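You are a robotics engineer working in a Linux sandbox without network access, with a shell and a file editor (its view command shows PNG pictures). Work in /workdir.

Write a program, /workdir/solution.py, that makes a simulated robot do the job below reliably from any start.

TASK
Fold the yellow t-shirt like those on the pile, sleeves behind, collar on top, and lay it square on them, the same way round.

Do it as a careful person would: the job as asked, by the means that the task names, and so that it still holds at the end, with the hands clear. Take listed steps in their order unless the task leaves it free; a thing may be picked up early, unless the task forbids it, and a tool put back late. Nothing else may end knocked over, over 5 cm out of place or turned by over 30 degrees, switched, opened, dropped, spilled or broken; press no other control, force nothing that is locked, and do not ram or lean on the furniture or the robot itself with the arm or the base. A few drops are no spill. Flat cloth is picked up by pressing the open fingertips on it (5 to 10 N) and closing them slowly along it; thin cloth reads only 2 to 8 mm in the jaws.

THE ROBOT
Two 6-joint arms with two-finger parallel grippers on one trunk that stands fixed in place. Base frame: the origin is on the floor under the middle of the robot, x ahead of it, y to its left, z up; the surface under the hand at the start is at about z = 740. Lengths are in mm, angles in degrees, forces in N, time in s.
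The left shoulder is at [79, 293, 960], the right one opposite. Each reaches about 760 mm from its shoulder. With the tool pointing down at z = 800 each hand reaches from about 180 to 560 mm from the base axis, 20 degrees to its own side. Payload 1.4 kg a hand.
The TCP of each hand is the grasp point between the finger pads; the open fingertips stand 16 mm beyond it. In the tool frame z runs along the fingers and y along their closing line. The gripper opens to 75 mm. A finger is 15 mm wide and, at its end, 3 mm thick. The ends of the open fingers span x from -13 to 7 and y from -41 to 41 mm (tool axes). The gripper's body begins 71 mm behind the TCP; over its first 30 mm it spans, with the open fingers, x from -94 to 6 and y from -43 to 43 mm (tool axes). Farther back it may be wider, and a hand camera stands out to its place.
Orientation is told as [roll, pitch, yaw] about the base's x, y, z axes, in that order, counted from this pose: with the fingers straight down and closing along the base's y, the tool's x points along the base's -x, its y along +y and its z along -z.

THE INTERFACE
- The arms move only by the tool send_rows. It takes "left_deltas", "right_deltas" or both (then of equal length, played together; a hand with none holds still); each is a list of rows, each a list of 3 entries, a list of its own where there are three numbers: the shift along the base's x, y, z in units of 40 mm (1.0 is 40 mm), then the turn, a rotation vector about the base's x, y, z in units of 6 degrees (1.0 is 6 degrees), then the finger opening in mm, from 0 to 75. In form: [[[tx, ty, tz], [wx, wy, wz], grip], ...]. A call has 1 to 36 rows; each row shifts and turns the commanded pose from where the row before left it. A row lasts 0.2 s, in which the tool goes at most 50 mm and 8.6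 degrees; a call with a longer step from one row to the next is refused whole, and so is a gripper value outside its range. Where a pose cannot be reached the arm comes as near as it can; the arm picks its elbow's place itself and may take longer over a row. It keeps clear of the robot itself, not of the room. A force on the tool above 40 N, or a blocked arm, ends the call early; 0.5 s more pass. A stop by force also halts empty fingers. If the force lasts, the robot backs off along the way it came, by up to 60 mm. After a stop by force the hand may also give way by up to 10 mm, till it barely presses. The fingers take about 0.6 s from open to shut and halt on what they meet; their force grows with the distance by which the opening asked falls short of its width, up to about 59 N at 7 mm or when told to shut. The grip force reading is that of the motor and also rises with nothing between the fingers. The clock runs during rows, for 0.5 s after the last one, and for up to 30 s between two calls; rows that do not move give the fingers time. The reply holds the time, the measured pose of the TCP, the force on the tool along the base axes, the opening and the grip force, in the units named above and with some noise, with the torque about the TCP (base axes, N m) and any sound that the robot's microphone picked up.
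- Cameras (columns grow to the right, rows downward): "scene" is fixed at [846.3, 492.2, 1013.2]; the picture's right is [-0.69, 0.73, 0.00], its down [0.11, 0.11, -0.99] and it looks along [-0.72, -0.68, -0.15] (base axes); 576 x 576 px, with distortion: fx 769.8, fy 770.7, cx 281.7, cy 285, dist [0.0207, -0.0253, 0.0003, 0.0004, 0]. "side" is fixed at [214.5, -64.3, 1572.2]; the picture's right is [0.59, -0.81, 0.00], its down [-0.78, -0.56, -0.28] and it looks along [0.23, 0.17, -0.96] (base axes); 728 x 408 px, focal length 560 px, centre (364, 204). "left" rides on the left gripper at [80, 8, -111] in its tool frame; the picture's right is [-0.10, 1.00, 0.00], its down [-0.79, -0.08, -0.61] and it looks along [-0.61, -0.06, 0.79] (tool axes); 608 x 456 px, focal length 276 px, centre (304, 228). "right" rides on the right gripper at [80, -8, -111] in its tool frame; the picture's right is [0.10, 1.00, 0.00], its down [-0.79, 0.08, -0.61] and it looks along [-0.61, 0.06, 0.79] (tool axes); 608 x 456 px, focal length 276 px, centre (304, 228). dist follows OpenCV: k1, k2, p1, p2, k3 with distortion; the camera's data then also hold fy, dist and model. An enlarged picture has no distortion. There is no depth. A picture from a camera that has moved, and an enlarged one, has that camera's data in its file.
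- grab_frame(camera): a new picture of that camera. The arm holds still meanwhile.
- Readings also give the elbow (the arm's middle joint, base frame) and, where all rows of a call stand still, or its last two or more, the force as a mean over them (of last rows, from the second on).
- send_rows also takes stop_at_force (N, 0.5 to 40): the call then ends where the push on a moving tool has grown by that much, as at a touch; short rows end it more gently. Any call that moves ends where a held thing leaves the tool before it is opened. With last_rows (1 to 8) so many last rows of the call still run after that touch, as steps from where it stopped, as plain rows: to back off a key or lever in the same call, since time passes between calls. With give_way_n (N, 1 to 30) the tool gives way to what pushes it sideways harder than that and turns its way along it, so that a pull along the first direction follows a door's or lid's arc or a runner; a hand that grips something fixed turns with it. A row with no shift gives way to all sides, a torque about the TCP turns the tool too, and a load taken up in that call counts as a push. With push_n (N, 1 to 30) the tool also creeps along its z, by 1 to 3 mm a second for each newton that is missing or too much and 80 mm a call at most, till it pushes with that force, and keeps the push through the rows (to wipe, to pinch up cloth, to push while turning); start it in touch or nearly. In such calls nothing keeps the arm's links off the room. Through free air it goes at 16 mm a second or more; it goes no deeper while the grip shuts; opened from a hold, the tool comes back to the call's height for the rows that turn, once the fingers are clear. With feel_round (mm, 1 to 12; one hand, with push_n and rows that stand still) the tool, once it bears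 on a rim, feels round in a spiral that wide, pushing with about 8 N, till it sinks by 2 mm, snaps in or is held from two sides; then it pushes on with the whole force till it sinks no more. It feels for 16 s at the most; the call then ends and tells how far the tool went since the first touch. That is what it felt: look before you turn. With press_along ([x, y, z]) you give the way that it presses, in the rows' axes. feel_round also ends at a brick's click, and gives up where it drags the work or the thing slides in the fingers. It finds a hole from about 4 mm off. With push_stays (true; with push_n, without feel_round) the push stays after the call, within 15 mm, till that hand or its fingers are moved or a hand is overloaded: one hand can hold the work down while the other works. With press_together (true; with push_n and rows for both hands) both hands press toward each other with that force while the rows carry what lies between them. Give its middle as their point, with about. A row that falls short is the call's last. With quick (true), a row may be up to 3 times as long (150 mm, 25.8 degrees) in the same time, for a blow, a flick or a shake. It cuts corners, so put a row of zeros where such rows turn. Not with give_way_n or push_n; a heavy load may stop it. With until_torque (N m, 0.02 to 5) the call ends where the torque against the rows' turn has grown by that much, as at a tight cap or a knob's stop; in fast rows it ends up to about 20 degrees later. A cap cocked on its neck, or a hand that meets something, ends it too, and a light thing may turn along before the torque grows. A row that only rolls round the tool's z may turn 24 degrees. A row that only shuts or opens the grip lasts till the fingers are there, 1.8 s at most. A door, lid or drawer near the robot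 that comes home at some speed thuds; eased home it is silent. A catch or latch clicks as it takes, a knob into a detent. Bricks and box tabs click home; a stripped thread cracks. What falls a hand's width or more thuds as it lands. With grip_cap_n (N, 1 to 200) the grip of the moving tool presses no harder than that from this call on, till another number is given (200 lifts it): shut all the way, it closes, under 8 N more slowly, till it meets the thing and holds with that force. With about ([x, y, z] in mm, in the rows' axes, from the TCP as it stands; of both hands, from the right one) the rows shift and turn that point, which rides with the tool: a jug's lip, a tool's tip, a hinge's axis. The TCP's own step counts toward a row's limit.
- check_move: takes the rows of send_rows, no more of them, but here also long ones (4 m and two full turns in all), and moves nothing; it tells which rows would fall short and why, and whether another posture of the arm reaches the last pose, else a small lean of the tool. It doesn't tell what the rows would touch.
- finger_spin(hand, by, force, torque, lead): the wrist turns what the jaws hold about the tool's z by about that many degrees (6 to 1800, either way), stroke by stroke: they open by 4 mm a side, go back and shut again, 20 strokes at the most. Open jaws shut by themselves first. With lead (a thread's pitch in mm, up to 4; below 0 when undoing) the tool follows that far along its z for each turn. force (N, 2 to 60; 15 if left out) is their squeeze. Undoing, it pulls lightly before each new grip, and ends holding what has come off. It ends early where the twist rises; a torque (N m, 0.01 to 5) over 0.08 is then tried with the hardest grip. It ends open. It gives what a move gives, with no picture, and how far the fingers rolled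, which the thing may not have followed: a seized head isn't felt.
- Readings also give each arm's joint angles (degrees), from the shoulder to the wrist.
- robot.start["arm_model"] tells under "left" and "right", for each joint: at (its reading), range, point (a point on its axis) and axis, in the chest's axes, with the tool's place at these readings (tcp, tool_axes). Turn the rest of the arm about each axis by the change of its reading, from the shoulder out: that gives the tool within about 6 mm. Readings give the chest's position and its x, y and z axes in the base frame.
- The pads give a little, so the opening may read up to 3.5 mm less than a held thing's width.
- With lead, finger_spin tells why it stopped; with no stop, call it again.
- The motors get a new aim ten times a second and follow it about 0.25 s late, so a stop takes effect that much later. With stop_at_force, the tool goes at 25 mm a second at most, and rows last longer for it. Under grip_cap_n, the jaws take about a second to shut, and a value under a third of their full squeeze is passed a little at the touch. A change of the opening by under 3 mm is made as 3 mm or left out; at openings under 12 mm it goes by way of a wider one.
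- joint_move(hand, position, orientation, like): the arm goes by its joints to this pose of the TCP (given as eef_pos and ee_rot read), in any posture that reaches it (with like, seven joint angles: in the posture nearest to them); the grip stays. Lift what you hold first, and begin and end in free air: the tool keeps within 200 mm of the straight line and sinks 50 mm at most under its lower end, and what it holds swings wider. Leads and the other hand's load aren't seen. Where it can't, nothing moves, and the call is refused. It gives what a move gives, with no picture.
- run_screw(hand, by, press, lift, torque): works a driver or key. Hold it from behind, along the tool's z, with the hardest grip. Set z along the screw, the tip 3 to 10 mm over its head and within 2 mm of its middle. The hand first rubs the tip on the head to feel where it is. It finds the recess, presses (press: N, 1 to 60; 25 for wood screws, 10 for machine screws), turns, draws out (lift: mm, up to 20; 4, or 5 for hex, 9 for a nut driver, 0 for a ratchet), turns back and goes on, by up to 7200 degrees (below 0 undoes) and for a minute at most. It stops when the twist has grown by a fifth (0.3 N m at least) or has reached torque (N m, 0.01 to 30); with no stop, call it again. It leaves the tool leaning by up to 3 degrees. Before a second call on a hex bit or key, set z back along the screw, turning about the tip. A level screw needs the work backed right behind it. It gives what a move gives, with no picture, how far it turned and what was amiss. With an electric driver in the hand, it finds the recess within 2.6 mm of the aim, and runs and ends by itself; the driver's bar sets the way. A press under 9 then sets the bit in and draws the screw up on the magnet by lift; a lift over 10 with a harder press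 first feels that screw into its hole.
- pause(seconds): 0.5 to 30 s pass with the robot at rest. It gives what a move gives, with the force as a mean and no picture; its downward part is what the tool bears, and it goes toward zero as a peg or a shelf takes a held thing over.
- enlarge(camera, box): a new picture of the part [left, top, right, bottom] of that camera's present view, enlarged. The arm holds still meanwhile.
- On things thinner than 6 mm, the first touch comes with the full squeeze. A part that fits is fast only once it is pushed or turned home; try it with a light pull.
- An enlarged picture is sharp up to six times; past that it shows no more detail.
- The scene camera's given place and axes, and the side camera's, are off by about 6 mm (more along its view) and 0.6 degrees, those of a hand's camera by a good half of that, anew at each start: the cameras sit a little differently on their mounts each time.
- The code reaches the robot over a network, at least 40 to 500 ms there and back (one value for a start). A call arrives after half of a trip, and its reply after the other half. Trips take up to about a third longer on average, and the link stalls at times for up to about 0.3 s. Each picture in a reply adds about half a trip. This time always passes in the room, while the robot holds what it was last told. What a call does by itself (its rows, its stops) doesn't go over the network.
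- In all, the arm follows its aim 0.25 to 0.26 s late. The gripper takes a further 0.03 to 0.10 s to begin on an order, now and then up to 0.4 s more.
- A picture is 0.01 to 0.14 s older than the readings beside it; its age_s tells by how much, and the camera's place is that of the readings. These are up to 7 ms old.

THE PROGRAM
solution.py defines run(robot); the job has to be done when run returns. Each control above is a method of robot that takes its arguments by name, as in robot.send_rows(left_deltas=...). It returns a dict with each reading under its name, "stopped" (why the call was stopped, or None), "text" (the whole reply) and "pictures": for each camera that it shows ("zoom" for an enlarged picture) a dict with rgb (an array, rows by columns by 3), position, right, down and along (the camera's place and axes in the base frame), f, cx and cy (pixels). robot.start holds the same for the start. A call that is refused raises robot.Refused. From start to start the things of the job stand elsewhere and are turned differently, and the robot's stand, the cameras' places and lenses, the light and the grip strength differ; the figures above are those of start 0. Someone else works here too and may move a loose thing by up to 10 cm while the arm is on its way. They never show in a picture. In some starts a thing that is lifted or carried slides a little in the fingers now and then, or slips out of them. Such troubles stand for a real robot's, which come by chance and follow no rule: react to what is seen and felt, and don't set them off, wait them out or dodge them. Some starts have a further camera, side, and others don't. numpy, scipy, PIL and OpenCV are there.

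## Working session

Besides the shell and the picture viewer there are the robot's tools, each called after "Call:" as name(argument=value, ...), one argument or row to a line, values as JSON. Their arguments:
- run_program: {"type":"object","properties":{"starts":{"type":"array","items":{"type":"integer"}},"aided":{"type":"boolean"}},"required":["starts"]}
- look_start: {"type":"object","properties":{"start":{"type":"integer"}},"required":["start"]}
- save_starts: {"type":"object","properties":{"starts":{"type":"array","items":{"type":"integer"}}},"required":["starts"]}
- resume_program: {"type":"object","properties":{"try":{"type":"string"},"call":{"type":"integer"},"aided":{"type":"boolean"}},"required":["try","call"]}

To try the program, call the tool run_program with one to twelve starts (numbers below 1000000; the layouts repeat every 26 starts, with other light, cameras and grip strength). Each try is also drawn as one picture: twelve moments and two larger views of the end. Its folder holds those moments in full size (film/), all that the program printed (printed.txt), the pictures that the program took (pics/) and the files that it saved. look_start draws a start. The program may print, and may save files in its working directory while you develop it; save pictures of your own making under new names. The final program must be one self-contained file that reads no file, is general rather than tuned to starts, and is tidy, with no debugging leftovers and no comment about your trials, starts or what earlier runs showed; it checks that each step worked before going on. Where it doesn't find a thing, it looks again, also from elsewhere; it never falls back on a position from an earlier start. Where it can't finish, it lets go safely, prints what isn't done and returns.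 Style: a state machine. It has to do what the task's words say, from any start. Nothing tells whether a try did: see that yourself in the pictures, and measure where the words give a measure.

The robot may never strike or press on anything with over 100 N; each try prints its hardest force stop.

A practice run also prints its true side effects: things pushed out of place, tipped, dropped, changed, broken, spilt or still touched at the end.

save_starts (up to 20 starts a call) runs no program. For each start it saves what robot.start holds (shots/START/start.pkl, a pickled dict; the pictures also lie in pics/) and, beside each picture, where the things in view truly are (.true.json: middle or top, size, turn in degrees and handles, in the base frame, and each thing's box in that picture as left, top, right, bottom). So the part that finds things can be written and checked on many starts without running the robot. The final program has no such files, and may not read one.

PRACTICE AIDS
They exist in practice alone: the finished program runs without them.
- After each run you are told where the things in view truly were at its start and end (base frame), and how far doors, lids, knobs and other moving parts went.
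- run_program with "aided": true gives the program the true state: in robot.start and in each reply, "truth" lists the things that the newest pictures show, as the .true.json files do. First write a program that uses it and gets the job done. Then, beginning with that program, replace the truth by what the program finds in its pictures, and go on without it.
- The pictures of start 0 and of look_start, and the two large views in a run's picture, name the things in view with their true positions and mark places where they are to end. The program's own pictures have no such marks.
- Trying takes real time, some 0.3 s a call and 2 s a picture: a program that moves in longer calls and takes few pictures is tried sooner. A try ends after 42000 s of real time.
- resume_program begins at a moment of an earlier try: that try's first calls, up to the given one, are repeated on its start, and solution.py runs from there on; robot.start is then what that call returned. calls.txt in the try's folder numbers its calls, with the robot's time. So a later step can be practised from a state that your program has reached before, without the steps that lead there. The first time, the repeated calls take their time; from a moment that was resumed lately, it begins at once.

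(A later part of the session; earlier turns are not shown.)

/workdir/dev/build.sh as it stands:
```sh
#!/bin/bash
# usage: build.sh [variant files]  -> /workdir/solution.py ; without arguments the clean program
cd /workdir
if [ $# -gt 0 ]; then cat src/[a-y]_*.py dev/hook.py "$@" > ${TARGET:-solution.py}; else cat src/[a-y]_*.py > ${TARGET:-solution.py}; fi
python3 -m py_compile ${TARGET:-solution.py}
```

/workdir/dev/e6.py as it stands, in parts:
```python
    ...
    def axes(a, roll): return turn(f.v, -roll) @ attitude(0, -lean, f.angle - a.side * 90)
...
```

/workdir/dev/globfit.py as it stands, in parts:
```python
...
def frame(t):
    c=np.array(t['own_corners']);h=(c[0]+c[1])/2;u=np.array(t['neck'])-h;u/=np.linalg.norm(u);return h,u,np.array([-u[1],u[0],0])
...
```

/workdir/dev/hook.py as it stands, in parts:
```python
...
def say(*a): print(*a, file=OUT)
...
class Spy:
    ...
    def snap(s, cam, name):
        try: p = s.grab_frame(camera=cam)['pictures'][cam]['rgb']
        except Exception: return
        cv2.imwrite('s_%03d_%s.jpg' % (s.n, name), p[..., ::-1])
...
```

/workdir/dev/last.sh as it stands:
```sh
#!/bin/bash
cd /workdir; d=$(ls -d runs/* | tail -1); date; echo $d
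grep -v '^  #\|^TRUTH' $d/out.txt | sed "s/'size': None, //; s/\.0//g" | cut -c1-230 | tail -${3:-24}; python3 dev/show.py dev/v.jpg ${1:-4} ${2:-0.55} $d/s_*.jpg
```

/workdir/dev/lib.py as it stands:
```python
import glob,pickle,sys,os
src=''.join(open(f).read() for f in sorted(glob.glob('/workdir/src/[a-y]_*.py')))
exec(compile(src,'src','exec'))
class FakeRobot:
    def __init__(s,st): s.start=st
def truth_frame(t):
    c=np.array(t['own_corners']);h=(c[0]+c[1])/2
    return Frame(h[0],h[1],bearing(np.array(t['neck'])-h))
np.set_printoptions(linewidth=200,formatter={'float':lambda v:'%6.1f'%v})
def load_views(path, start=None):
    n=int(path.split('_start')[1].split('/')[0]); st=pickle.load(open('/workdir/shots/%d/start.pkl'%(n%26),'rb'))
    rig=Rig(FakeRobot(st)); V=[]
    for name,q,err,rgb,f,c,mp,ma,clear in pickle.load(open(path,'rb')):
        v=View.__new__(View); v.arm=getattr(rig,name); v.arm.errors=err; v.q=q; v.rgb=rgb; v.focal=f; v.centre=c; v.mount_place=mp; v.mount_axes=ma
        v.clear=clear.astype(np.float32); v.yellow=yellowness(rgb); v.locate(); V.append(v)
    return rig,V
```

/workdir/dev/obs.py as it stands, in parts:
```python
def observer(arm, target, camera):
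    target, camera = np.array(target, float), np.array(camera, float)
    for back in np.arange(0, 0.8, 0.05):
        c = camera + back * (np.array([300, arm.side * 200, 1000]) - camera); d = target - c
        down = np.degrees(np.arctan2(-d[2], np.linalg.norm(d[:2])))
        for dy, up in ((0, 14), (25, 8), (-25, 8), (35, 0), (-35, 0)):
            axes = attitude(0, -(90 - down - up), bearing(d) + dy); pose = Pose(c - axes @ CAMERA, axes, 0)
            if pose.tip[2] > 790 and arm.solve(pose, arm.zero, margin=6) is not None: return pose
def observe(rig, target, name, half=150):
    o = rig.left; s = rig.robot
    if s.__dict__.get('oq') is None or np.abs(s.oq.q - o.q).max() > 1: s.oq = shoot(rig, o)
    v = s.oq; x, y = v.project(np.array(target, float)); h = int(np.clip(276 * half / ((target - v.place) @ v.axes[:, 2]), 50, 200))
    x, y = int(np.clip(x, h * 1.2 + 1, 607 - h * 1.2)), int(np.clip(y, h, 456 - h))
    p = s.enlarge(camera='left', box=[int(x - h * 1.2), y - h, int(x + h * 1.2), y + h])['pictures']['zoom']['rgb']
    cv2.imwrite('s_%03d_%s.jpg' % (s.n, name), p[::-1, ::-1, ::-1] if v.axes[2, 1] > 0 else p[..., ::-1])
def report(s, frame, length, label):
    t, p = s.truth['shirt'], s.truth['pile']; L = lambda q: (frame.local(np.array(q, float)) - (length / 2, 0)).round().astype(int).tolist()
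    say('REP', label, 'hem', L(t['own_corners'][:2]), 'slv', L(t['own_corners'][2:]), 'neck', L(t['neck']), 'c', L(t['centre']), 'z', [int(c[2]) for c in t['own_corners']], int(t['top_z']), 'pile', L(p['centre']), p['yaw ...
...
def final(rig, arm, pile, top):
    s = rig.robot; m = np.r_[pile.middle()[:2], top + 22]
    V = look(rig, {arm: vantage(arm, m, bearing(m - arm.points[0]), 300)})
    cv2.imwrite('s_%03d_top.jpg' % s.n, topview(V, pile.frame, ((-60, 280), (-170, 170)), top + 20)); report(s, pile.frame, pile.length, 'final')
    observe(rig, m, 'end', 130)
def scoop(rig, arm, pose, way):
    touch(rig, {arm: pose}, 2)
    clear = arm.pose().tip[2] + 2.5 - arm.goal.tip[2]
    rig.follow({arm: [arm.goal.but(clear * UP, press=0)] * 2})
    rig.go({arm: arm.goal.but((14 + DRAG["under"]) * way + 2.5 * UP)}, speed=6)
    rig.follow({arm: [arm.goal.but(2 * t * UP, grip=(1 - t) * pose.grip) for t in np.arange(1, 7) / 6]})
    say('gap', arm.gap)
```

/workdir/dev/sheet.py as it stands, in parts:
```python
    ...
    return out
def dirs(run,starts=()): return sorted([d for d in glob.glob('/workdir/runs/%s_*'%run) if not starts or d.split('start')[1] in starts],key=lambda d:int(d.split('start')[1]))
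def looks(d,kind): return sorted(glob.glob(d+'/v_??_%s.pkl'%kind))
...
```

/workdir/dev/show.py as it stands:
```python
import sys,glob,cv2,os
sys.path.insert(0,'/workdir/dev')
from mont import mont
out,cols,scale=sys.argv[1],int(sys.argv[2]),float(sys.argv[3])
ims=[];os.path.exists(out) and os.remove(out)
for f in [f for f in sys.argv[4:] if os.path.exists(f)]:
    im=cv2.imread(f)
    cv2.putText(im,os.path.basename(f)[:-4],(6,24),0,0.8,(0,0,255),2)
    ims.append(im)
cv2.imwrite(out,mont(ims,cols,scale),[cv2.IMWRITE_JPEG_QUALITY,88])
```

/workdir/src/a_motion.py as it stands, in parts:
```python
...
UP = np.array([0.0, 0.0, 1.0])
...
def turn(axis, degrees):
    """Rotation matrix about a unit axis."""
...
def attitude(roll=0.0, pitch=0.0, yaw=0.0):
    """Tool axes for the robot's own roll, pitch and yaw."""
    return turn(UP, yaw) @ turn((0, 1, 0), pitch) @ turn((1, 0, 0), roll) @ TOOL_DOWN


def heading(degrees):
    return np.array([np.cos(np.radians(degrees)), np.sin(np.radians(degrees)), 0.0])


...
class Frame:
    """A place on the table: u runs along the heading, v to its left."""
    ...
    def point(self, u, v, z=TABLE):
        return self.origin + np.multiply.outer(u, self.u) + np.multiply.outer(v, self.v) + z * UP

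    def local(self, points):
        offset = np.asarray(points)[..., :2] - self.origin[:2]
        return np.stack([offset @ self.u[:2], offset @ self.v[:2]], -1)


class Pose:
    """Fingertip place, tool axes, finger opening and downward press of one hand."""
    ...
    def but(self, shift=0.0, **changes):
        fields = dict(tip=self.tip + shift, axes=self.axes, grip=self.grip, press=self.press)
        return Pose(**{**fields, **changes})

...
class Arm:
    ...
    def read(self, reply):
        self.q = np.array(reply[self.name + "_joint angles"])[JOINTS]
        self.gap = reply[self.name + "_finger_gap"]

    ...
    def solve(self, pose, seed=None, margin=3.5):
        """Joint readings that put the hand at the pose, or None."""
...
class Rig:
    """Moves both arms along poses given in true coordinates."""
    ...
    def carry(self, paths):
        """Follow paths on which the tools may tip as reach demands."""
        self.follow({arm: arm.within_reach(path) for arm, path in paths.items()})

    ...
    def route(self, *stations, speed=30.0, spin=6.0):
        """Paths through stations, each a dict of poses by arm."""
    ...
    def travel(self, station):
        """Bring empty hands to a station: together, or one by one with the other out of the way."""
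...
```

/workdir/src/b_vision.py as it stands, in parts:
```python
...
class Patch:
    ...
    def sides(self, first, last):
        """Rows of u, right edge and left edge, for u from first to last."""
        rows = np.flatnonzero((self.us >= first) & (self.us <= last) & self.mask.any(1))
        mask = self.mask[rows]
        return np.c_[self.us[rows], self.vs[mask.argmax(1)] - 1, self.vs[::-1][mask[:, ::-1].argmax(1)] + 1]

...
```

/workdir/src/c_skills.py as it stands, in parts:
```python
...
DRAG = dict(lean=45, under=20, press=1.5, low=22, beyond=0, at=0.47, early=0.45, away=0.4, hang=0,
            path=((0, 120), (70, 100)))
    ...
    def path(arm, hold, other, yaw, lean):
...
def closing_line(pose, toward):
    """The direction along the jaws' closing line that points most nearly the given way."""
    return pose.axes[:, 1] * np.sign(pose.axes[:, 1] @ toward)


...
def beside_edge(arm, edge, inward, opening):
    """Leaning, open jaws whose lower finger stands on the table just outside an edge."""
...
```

View /workdir/dev/v.jpg

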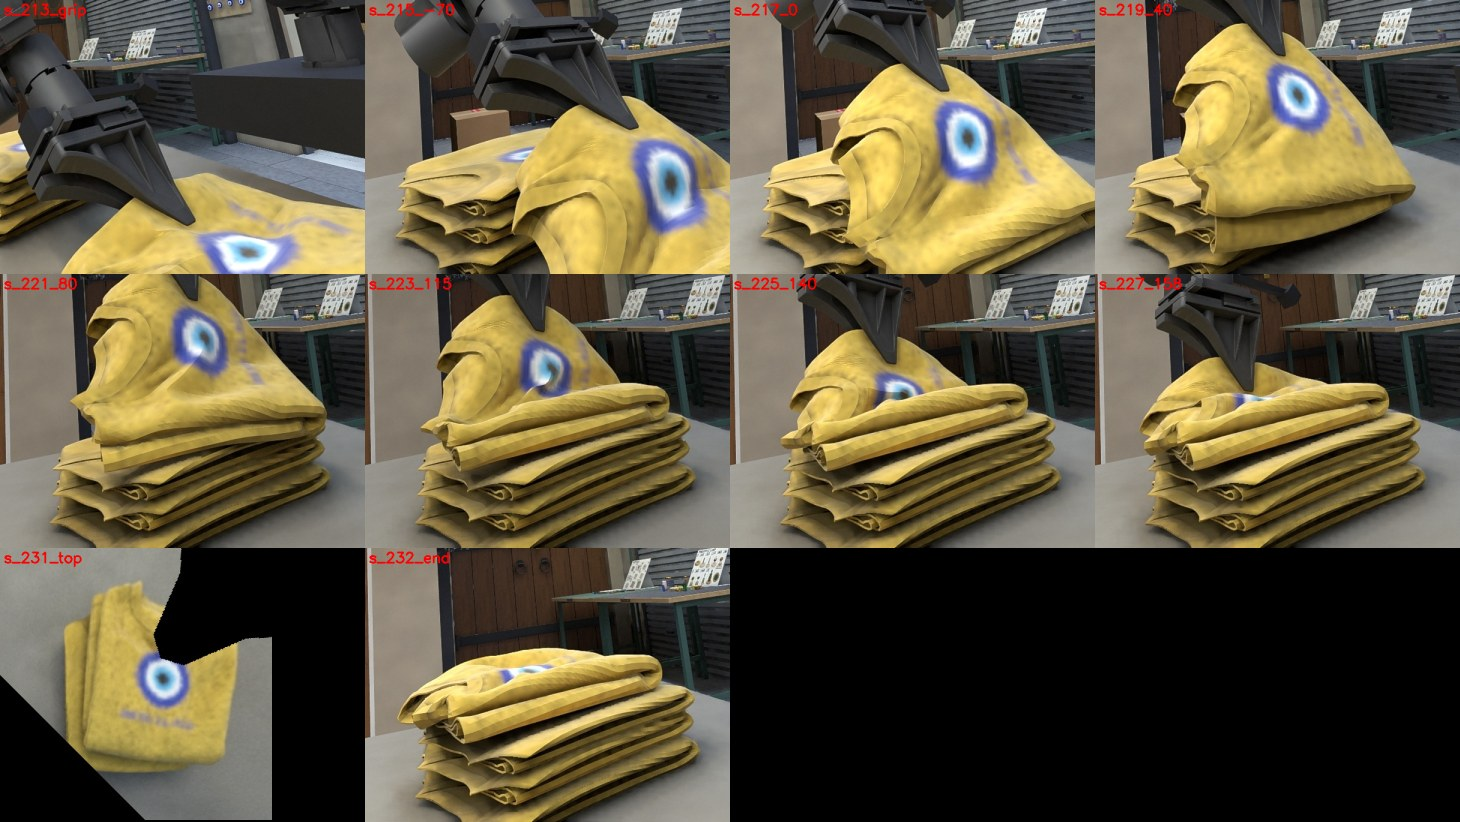

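```bash
cd /workdir && grep '^  #' runs/030*/out.txt | cut -c1-90 | tail -10; cat > dev/t7.py <<'EOF'
import sys; sys.path.insert(0,'/workdir/dev')
from lib import *
st=pickle.load(open('/workdir/shots/0/start.pkl','rb')); rig=Rig(FakeRobot(st)); a=rig.right
P=pickle.load(open('/workdir/dev/piles.pkl','rb'))
for n,(x,y,ang) in sorted(P.items()):
    f=Frame(x,y,ang+90)
    def best(pitch,v,z):
        for lean in range(45,-50,-5):
            if a.solve(Pose(f.point(-8,v,z),turn(f.u,lean)@attitude(0,-pitch,f.angle),0),a.zero,5) is not None: return lean
        return -99
    r=[(p,[best(p,v,z) for v,z in ((280,765),(25,917),(-52,822))]) for p in (0,15,30,45)]
    if r[0][1][0]<45 or r[0][1][2]<30: print(n,(round(x),round(y),round(ang+90)),r)
EOF
python3 dev/t7.py
```

```text
  #211 send_ t=320.1 r [311.9 -282.6 770.5] [42.1 -2.7 18.2] g8.2 F[0.0 -0.3 0.2]  
  #214 send_ t=323.7 r [324.8 -364.8 832.0] [41.9 -3.1 21.4] g8.2 F[-2.9 2.1 0.2]  
  #216 send_ t=326.4 r [341.0 -429.3 863.8] [35.8 -8.7 22.3] g8.2 F[-0.4 -0.2 -1.7]  
  #218 send_ t=329.2 r [352.1 -464.9 898.2] [27.4 -14.7 24.0] g7.9 F[-2.6 4.4 -0.7]  
  #220 send_ t=332.2 r [366.2 -503.0 928.2] [16.9 -19.3 26.6] g7.9 F[-2.5 2.4 -2.1]  
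  #222 send_ t=335.3 r [377.6 -535.5 900.5] [16.0 -17.7 26.5] g7.9 F[-3.5 3.5 -0.8]  
  #224 send_ t=338.4 r [388.3 -560.2 868.9] [16.9 -16.2 25.9] g7.9 F[-3.4 4.7 -1.3]  
  #226 send_ t=341.5 r [394.2 -576.2 842.1] [16.7 -15.7 25.7] g7.9 F[-4.1 5.1 0.1]  
  #228 send_ t=345.0 r [389.8 -605.0 907.7] [5.7 -19.1 29.3] g29.8 F[3.7 -3.3 1.2]  
  #230 send_ t=348.4 r [347.1 -478.9 991.8] [-1.5 -7.3 -27.7] g0.0 F[3.0 -3.5 1.4]  
2 (540, -360, -3) [(0, [45, -99, -5]), (15, [45, 45, 45]), (30, [45, 45, 45]), (45, [45, 45, 45])]
3 (382, -492, 18) [(0, [45, 10, 15]), (15, [45, 20, 25]), (30, [45, 30, 30]), (45, [45, 40, 40])]
14 (519, -360, -7) [(0, [45, -99, 20]), (15, [45, 45, 45]), (30, [45, 45, 45]), (45, [45, 45, 45])]
15 (388, -470, -1) [(0, [45, 15, 25]), (15, [45, 40, 40]), (30, [45, 45, 45]), (45, [45, 45, 45])]
19 (491, -580, 16) [(0, [45, -15, -20]), (15, [45, 0, -5]), (30, [45, 15, 5]), (45, [45, 30, 15])]
20 (406, -447, 0) [(0, [45, 15, 25]), (15, [45, 40, 40]), (30, [45, 45, 45]), (45, [45, 45, 45])]
21 (405, -557, -6) [(0, [45, 0, 5]), (15, [45, 25, 25]), (30, [45, 45, 40]), (45, [45, 45, 45])]
23 (507, -489, -28) [(0, [45, -99, 10]), (15, [45, 45, 45]), (30, [45, 45, 45]), (45, [45, 45, 45])]
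25 (492, -352, -1) [(0, [45, -99, 25]), (15, [45, 45, 45]), (30, [45, 45, 45]), (45, [45, 45, 45])]
```

```bash
cd /workdir && cat > dev/x2.py <<'EOF'
RESUME = lambda st: ('023_start965', 201)
STOP = lambda job, name: name != 'lay_on'
X = dict(at=0.47, yaw=0, path=((215, 25), (145, 55), (108, 88), (70, 120), (42, 88), (19, 53), (2, 22)), watch=(70, 2))
def leaning(frame, side, lean, pitch):
    return turn(frame.u, -side * lean) @ attitude(0, -pitch, frame.angle)
def draw_onto(rig, arm, package, pile, top):
    s = rig.robot; side, along = arm.side, X["at"] * package.length
    inward = package.frame.angle - side * 90
    edge = np.median(package.patch.sides(along - 15, along + 15)[:, 1])
    pose = beside_edge(arm, package.frame.point(along, edge), inward, 55)
    rig.travel({arm: pose.but(70 * UP), rig.left: observer(rig.left, (360, -420, 830), (500, 20, 900))})
    scoop(rig, arm, pose, heading(inward))
    along, held = package.frame.local(arm.pose().tip); say('held', np.array([along, held]))
    for back, height in X['path']:
        tip = pile.frame.point(along + (pile.length - package.length) / 2, held - side * back, top + height)
        for lean in range(45, -30, -3):
            pose = Pose(tip, turn(UP, X['yaw']) @ leaning(pile.frame, side, lean, 0), 0)
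            if arm.solve(pose, arm.zero, 6) is not None: break
        rig.carry(rig.route({arm: pose}, speed=16))
        if back in X['watch']: observe(rig, pile.frame.point(110, 10, top + 25), str(back), 130); report(s, pile.frame, pile.length, '%d %d' % (back, lean) + str(pile.frame.local(arm.pose().tip)))
    s.snap('right', 'own')
    upper = closing_line(arm.goal, UP - 0.3 * side * pile.frame.v)
    back = DRAG["away"] * side * pile.frame.v - arm.goal.axes[:, 2]
    path = [arm.goal.but(k / 2 * upper[2] * UP, grip=k) for k in (14, 22, 30)]
    path += [path[-1].but(k * back / np.linalg.norm(back)) for k in (8, 18, 30, 45)]
    rig.carry({arm: path + [path[-1].but(k * UP) for k in (15, 30)]})
    final(rig, arm, pile, top)
EOF
sed -i 's/vantage(arm, m, bearing(m - arm.points\[0\]), 300)/vantage(arm, m + 45 * heading(bearing(m - arm.points[0])), bearing(m - arm.points[0]), 320)/' dev/obs.py
dev/build.sh dev/obs.py dev/x2.py; rm -rf runs/030*
```

```text
(no output)
```

Call:
resume_program(
  try="023_start965",
  call=201,
  aided=true,
)

```text
start 965: the program ran to its end; ended at 343 s after 26 calls; force stops 0; side effects: none; picture: runs/031_start965/film.png
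truly, at the start (base frame, mm): yellow t-shirt middle [415.0, -22.0, 742.0], its own corners (two of the hem, then the upper outer ends) [[170.0, -168.0, 742.0], [198.0, 164.0, 742.0], [551.0, 220.0, 743.0], [508.0, -283.0, 743.0]], the middle of its top edge [617.0, -38.0, 742.0], 100% lying open; folded yellow t-shirt middle [382.0, -492.0, 792.0], turned -72.0 degrees; folded yellow t-shirt middle [388.0, -497.0, 771.0], turned -71.0 degrees; folded yellow t-shirt middle [391.0, -488.0, 750.0], turned -73.0 degrees
truly, at the end (base frame, mm): yellow t-shirt middle [373.0, -497.0, 816.0], its own corners (two of the hem, then the upper outer ends) [[447.0, -441.0, 812.0], [465.0, -490.0, 821.0], [372.0, -455.0, 819.0], [419.0, -536.0, 819.0]], the middle of its top edge [476.0, -471.0, 804.0], 26% lying open; folded yellow t-shirt middle [382.0, -492.0, 792.0], turned -72.0 degrees; folded yellow t-shirt middle [388.0, -497.0, 771.0], turned -71.0 degrees; folded yellow t-shirt middle [391.0, -488.0, 750.0], turned -73.0 degrees
```

```bash
cd /workdir && dev/last.sh 5 0.55 14
```

```text
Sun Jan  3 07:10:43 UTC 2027
runs/031_start965
STATE lay_on call 201 t 0
gap 8.2
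held [99.1 -49.7]
REP 70 12[99.2 23.2] hem [[83, 63], [81, 23]] slv [[7, 78], [26, 29]] neck [95, 28] c [-5, 52] z [837, 879, 837, 920] 954 pile [7, 5] -72
REP 2 18[96.6 -45.6] hem [[85, 33], [86, -19]] slv [[9, 44], [26, -39]] neck [102, -4] c [-3, 6] z [812, 820, 819, 829] 862 pile [7, 5] -72
REP final hem [[85, 33], [86, -19]] slv [[9, 44], [28, -48]] neck [103, -5] c [-3, 4] z [812, 821, 819, 819] 845 pile [7, 5] -72
STATE inspect call 227 t 341
```

View /workdir/dev/v.jpg

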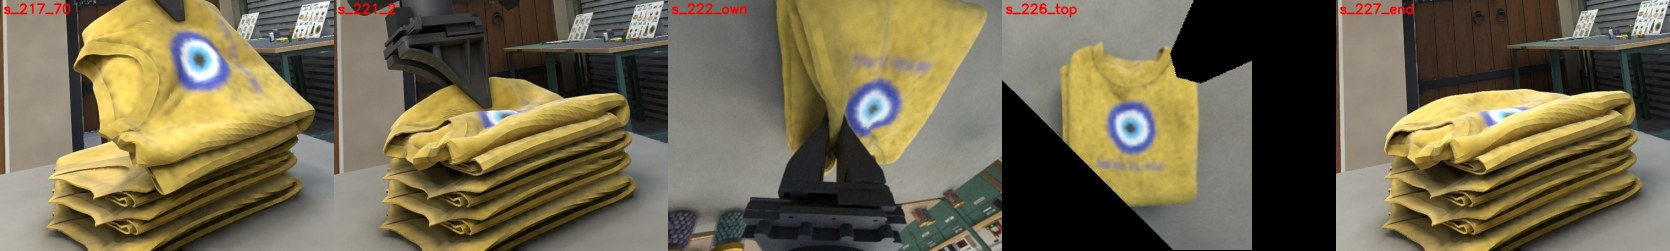

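```bash
cd /workdir && rm -rf runs/031*; python3 dev/sheet.py 024 check_strip:0,check_package:0 2>&1 | tail -2; for d in runs/023_* runs/024_*; do echo "${d#runs/} $(grep -m1 -o "'wide.*'wipe': [0-9]*" $d/out.txt | tr -d "'" ) | $(grep STRIP $d/out.txt | sed -n 2p | cut -c7-48) | $(grep PINCH $d/out.txt | grep left | grep right | tail -1| tr -d "a-zA-Z'(),[]") | $(grep -m1 PACKAGE $d/out.txt | cut -c9-)"; done
```

```text
       ~~~^^^^^^^^^^^^^^^^^^^^^^^
ValueError: max() iterable argument is empty
023_start1021 wide: 70, round: 60, end: 26, roll: 15, wipe: 25 | [469.5 -7.6] -1.5 L 443 W 170 neck 1 like  |   3.1  2.8 | [321.4 -4.1] 178.2 L 228 W 182 neck 12 like 0.4
023_start1049 wide: 70, round: 25, end: 26, roll: 15, wipe: 25 |  |  | 
023_start1078 wide: 70, round: 60, end: 26, roll: 15, wipe: 25 | [464.2 4.9] -1.7 L 441 W 166 neck -1 like  |   3.0  2.5 | [318.7 9.4] 176.7 L 221 W 176 neck -1 like 2.6
023_start1108 wide: 70, round: 25, end: 26, roll: 15, wipe: 25 | [464.5 1.5] 0.7 L 443 W 170 neck 3 like 2. |   3.0  2.5 | [320.6 -3.3] 178.4 L 202 W 178 neck -5 like 1.6
023_start1137 wide: 70, round: 60, end: 26, roll: 15, wipe: 25 | [455.8 -1.5] 0.9 L 432 W 172 neck 7 like 2 |   3.6  2.0 | [320.4 3.5] -173.5 L 223 W 178 neck 13 like 0.3
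023_start1165 wide: 70, round: 25, end: 26, roll: 15, wipe: 25 |  |  | 
023_start1192 wide: 70, round: 60, end: 26, roll: 15, wipe: 25 |  |  | 
023_start1219 wide: 70, round: 25, end: 26, roll: 15, wipe: 25 | [464.6 -1.3] -1.8 L 441 W 180 neck -3 like |   2.7  3.1 | [317.1 0.1] 178.6 L 228 W 182 neck -3 like 2.4
023_start1246 wide: 70, round: 60, end: 26, roll: 15, wipe: 25 | [461.8 14.8] 7.4 L 446 W 182 neck 5 like 2 |   2.8  2.4 | [303.8 -5.2] -172.1 L 238 W 196 neck -1 like 0.4
023_start938 wide: 70, round: 25, end: 26, roll: 15, wipe: 25 | [466.8 7.2] 1.4 L 445 W 178 neck 3 like 2. |   3.0  2.3 | [316.1 3.8] -178.5 L 230 W 194 neck -15 like 1.3
023_start965 wide: 70, round: 60, end: 26, roll: 15, wipe: 25 | [463.3 -1.0] 1.2 L 439 W 169 neck -1 like  |   3.1  2.4 | [318.8 -3.2] -177.7 L 221 W 174 neck -5 like 3.1
023_start994 wide: 70, round: 25, end: 26, roll: 15, wipe: 25 | [465.7 21.6] 7.7 L 444 W 186 neck -2 like  |   2.8  2.2 | [322.1 5.8] -173.1 L 227 W 188 neck 12 like 0.9
024_start1581 wide: 70, round: 60, end: 26, roll: 8, wipe: 25 | [462.0 -3.8] 0.4 L 440 W 190 neck 5 like 1 |   2.0  2.7 | [329.9 -6.4] 179.2 L 208 W 194 neck 1 like 2.1
024_start1595 wide: 70, round: 60, end: 26, roll: 8, wipe: 25 | [463.4 23.9] 11.4 L 443 W 186 neck -10 lik |  | 
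024_start1634 wide: 70, round: 60, end: 26, roll: 8, wipe: 25 | [462.1 12.9] -0.1 L 438 W 186 neck -3 like |   2.1  3.2 | [328.8 16.0] 176.7 L 211 W 196 neck 26 like -2.3
024_start1657 wide: 70, round: 60, end: 26, roll: 8, wipe: 25 | [463.5 -4.3] 0.6 L 439 W 190 neck 5 like 2 |   2.7  3.5 | [320.4 -10.1] 175.5 L 227 W 196 neck -3 like 0.8
024_start1687 wide: 70, round: 60, end: 26, roll: 8, wipe: 25 | [467.4 4.5] 1.7 L 445 W 188 neck 0 like 2. |   2.4  2.4 | [314.0 -3.1] -178.5 L 238 W 194 neck 5 like 1.7
024_start1706 wide: 70, round: 60, end: 26, roll: 8, wipe: 25 | [463.9 10.4] 3.2 L 441 W 188 neck 5 like 2 |   3.1  2.7 | [320.9 -2.7] 178.4 L 211 W 190 neck 15 like 1.6
024_start1740 wide: 70, round: 60, end: 26, roll: 8, wipe: 25 | [463.7 19.7] 9.7 L 441 W 190 neck -7 like  |   2.1  1.8 | [337.3 -4.8] -169.7 L 210 W 208 neck -20 like -1.8
024_start1743 wide: 70, round: 60, end: 26, roll: 8, wipe: 25 | [465.1 25.2] 3.3 L 441 W 190 neck -1 like  |   2.9  3.4 | [323.1 18.9] -176.8 L 234 W 204 neck 2 like 0.1
024_start1774 wide: 70, round: 60, end: 26, roll: 8, wipe: 25 | [467.2 24.4] 7.9 L 445 W 196 neck 3 like 2 |   2.5  2.1 | [328.7 10.1] -171.1 L 226 W 208 neck 3 like 0.1
024_start1805 wide: 70, round: 60, end: 26, roll: 8, wipe: 25 | [460.3 19.3] 4.1 L 433 W 184 neck 5 like 1 |   3.0  2.9 | [319.7 8.7] -177.9 L 223 W 184 neck 8 like 0.2
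024_start1834 wide: 70, round: 60, end: 26, roll: 8, wipe: 25 | [462.5 10.0] 0.4 L 443 W 190 neck 5 like 2 |   2.5  1.9 | [332.3 9.3] 178.9 L 216 W 200 neck -11 like -0.2
024_start1864 wide: 70, round: 60, end: 26, roll: 8, wipe: 25 | [453.7 20.4] 7.9 L 430 W 190 neck -7 like  |   2.6  3.0 | [328.9 1.2] -174.0 L 214 W 186 neck 22 like -1.6
```

View /workdir/dev/v.jpg

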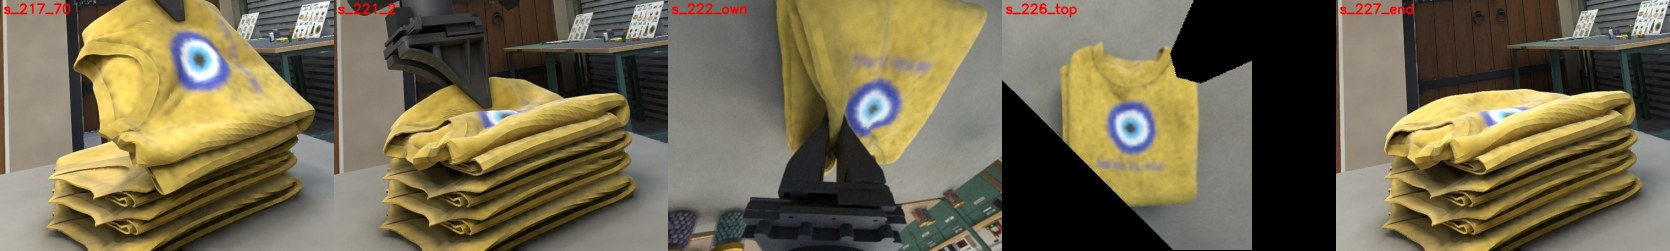

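```bash
cd /workdir && cat > dev/collar_stats.py <<'EOF'
import sys,re,ast; sys.path.insert(0,'/workdir/dev')
from lib import *
for run in sys.argv[1:]:
  for d in sorted(glob.glob('/workdir/runs/%s_*'%run),key=lambda d:int(d.split('start')[1])):
    L=open(d+'/out.txt').read().split('\n')
    k=[i for i,l in enumerate(L) if l.startswith('STATE fold_collar')]
    if not k: continue
    k=k[0]; T=lambda l: ast.literal_eval(l[l.index('{'):])
    b=T([l for l in L[:k] if l.startswith('TRUTH')][-1]); A=[l for l in L[k:] if l.startswith('TRUTH') and 'trace' not in l]
    if not A: continue
    a=T(A[0]); s=[l for l in L[:k] if l.startswith('STRIP')][-1]; n=[float(x) for x in re.findall(r'-?[\d.]+',s)]
    f=Frame(*(np.array([n[0],n[1],0])-n[3]/2*heading(n[2]))[:2],n[2]); loc=lambda p: f.local(np.array(p,float)).round().astype(int).tolist()
    pin=[re.findall(r'[\d.]+',l) for l in L[k:] if l.startswith('PINCH')][:1]
    pk=[l for l in L[k:] if l.startswith('PACKAGE')][:1]
    print(d.split('start')[1],'W%d'%n[4],'a%.0f'%n[2],*pin,'hem',loc(np.mean(b['c'][:2],0)),'neck',loc(b['neck']),'slv',*loc(b['c'][2:]),'-> hem',loc(np.mean(a['c'][:2],0)),'neck',loc(a['neck']),int(a['neck'][2]-740),'slv',*loc(a['c'][2:]),int(a['top']-740),pk[0][pk[0].index('L '):] if pk else '')
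EOF
python3 dev/collar_stats.py 023 024 | tr -d "',"
```

```text
938 W178 a1 [3.0 2.3] hem [16 -3] neck [438 2] slv [319 -67] [334 60] -> hem [15 -4] neck [-32 11] 2 slv [83 -51] [71 49] 39 L 230 W 194 neck -15 like 1.3
965 W169 a1 [3.1 2.4] hem [10 -2] neck [433 3] slv [328 -70] [337 71] -> hem [0 -3] neck [-26 -1] 2 slv [75 -40] [52 54] 35 L 221 W 174 neck -5 like 3.1
994 W186 a8 [2.8 2.2] hem [8 5] neck [429 2] slv [320 -46] [310 66] -> hem [14 3] neck [-32 -6] 2 slv [57 -17] [101 -32] 40 L 227 W 188 neck 12 like 0.9
1021 W170 a-2 [3.1 2.8] hem [16 -2] neck [437 -2] slv [323 -15] [345 -11] -> hem [19 1] neck [-31 -10] 2 slv [95 -42] [60 4] 42 L 228 W 182 neck 12 like 0.4
1078 W166 a-2 [3.0 2.5] hem [7 2] neck [430 8] slv [355 12] [358 1] -> hem [4 3] neck [-28 2] 2 slv [62 -21] [46 -2] 38 L 221 W 176 neck -1 like 2.6
1108 W170 a1 [3.0 2.5] hem [0 -5] neck [422 -1] slv [334 -21] [334 58] -> hem [-6 -8] neck [-34 1] -31 slv [38 -62] [22 45] 43 L 202 W 178 neck -5 like 1.6
1137 W172 a1 [3.6 2.0] hem [19 -7] neck [441 -24] slv [362 -56] [369 1] -> hem [24 -8] neck [-23 -3] 2 slv [72 -38] [48 26] 35 L 223 W 178 neck 13 like 0.3
1219 W180 a-2 [2.7 3.1] hem [3 -4] neck [428 5] slv [354 23] [345 -17] -> hem [3 -4] neck [-40 0] 2 slv [52 0] [94 -19] 41 L 228 W 182 neck -3 like 2.4
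1246 W182 a7 [2.8 2.4] hem [1 -4] neck [425 -4] slv [354 1] [311 -13] -> hem [-1 -1] neck [-52 5] 2 slv [51 8] [65 -58] 35 L 238 W 196 neck -1 like 0.4
1581 W190 a0 [2.0 2.7] hem [2 9] neck [425 1] slv [324 -52] [310 44] -> hem [4 7] neck [-23 -3] -22 slv [46 -16] [82 -19] 39 L 208 W 194 neck 1 like 2.1
1595 W186 a11 hem [5 -3] neck [425 -32] slv [309 -15] [328 -2] -> hem [5 -3] neck [425 -32] 2 slv [309 -15] [328 -2] 52 
1634 W186 a-0 [2.1 3.2] hem [-4 2] neck [417 15] slv [309 -40] [298 52] -> hem [-7 3] neck [-28 -1] 2 slv [126 -18] [96 11] 50 L 211 W 196 neck 26 like -2.3
1657 W190 a1 [2.7 3.5] hem [20 4] neck [436 -15] slv [336 -72] [340 46] -> hem [18 4] neck [-29 -9] 2 slv [50 -24] [66 17] 41 L 227 W 196 neck -3 like 0.8
1687 W188 a2 [2.4 2.4] hem [16 -3] neck [430 1] slv [333 -52] [326 62] -> hem [15 -3] neck [-48 -7] 2 slv [55 -30] [53 39] 35 L 238 W 194 neck 5 like 1.7
1706 W188 a3 [3.1 2.7] hem [-4 -7] neck [420 -3] slv [311 -64] [318 53] -> hem [-14 -4] neck [-39 -2] -21 slv [52 21] [35 37] 33 L 211 W 190 neck 15 like 1.6
1740 W190 a10 [2.1 1.8] hem [5 -14] neck [426 -18] slv [317 -58] [297 54] -> hem [3 -18] neck [-13 -7] 9 slv [76 -26] [107 11] 42 L 210 W 208 neck -20 like -1.8
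1743 W190 a3 [2.9 3.4] hem [12 -4] neck [432 5] slv [343 -15] [327 65] -> hem [19 -7] neck [-37 0] 2 slv [65 -39] [59 48] 35 L 234 W 204 neck 2 like 0.1
1774 W196 a8 [2.5 2.1] hem [11 3] neck [428 7] slv [318 -44] [320 56] -> hem [8 2] neck [-27 2] 2 slv [103 0] [133 21] 42 L 226 W 208 neck 3 like 0.1
1805 W184 a4 [3.0 2.9] hem [17 1] neck [434 -25] slv [314 -71] [333 50] -> hem [19 1] neck [-29 -15] 2 slv [87 -18] [91 10] 38 L 223 W 184 neck 8 like 0.2
1834 W190 a0 [2.5 1.9] hem [30 -3] neck [449 0] slv [346 -6] [350 50] -> hem [27 -7] neck [4 3] 2 slv [113 -30] [90 38] 39 L 216 W 200 neck -11 like -0.2
1864 W190 a8 [2.6 3.0] hem [24 -7] neck [444 -10] slv [345 -63] [337 59] -> hem [18 -10] neck [-12 -22] 10 slv [80 -43] [87 40] 36 L 214 W 186 neck 22 like -1.6
```

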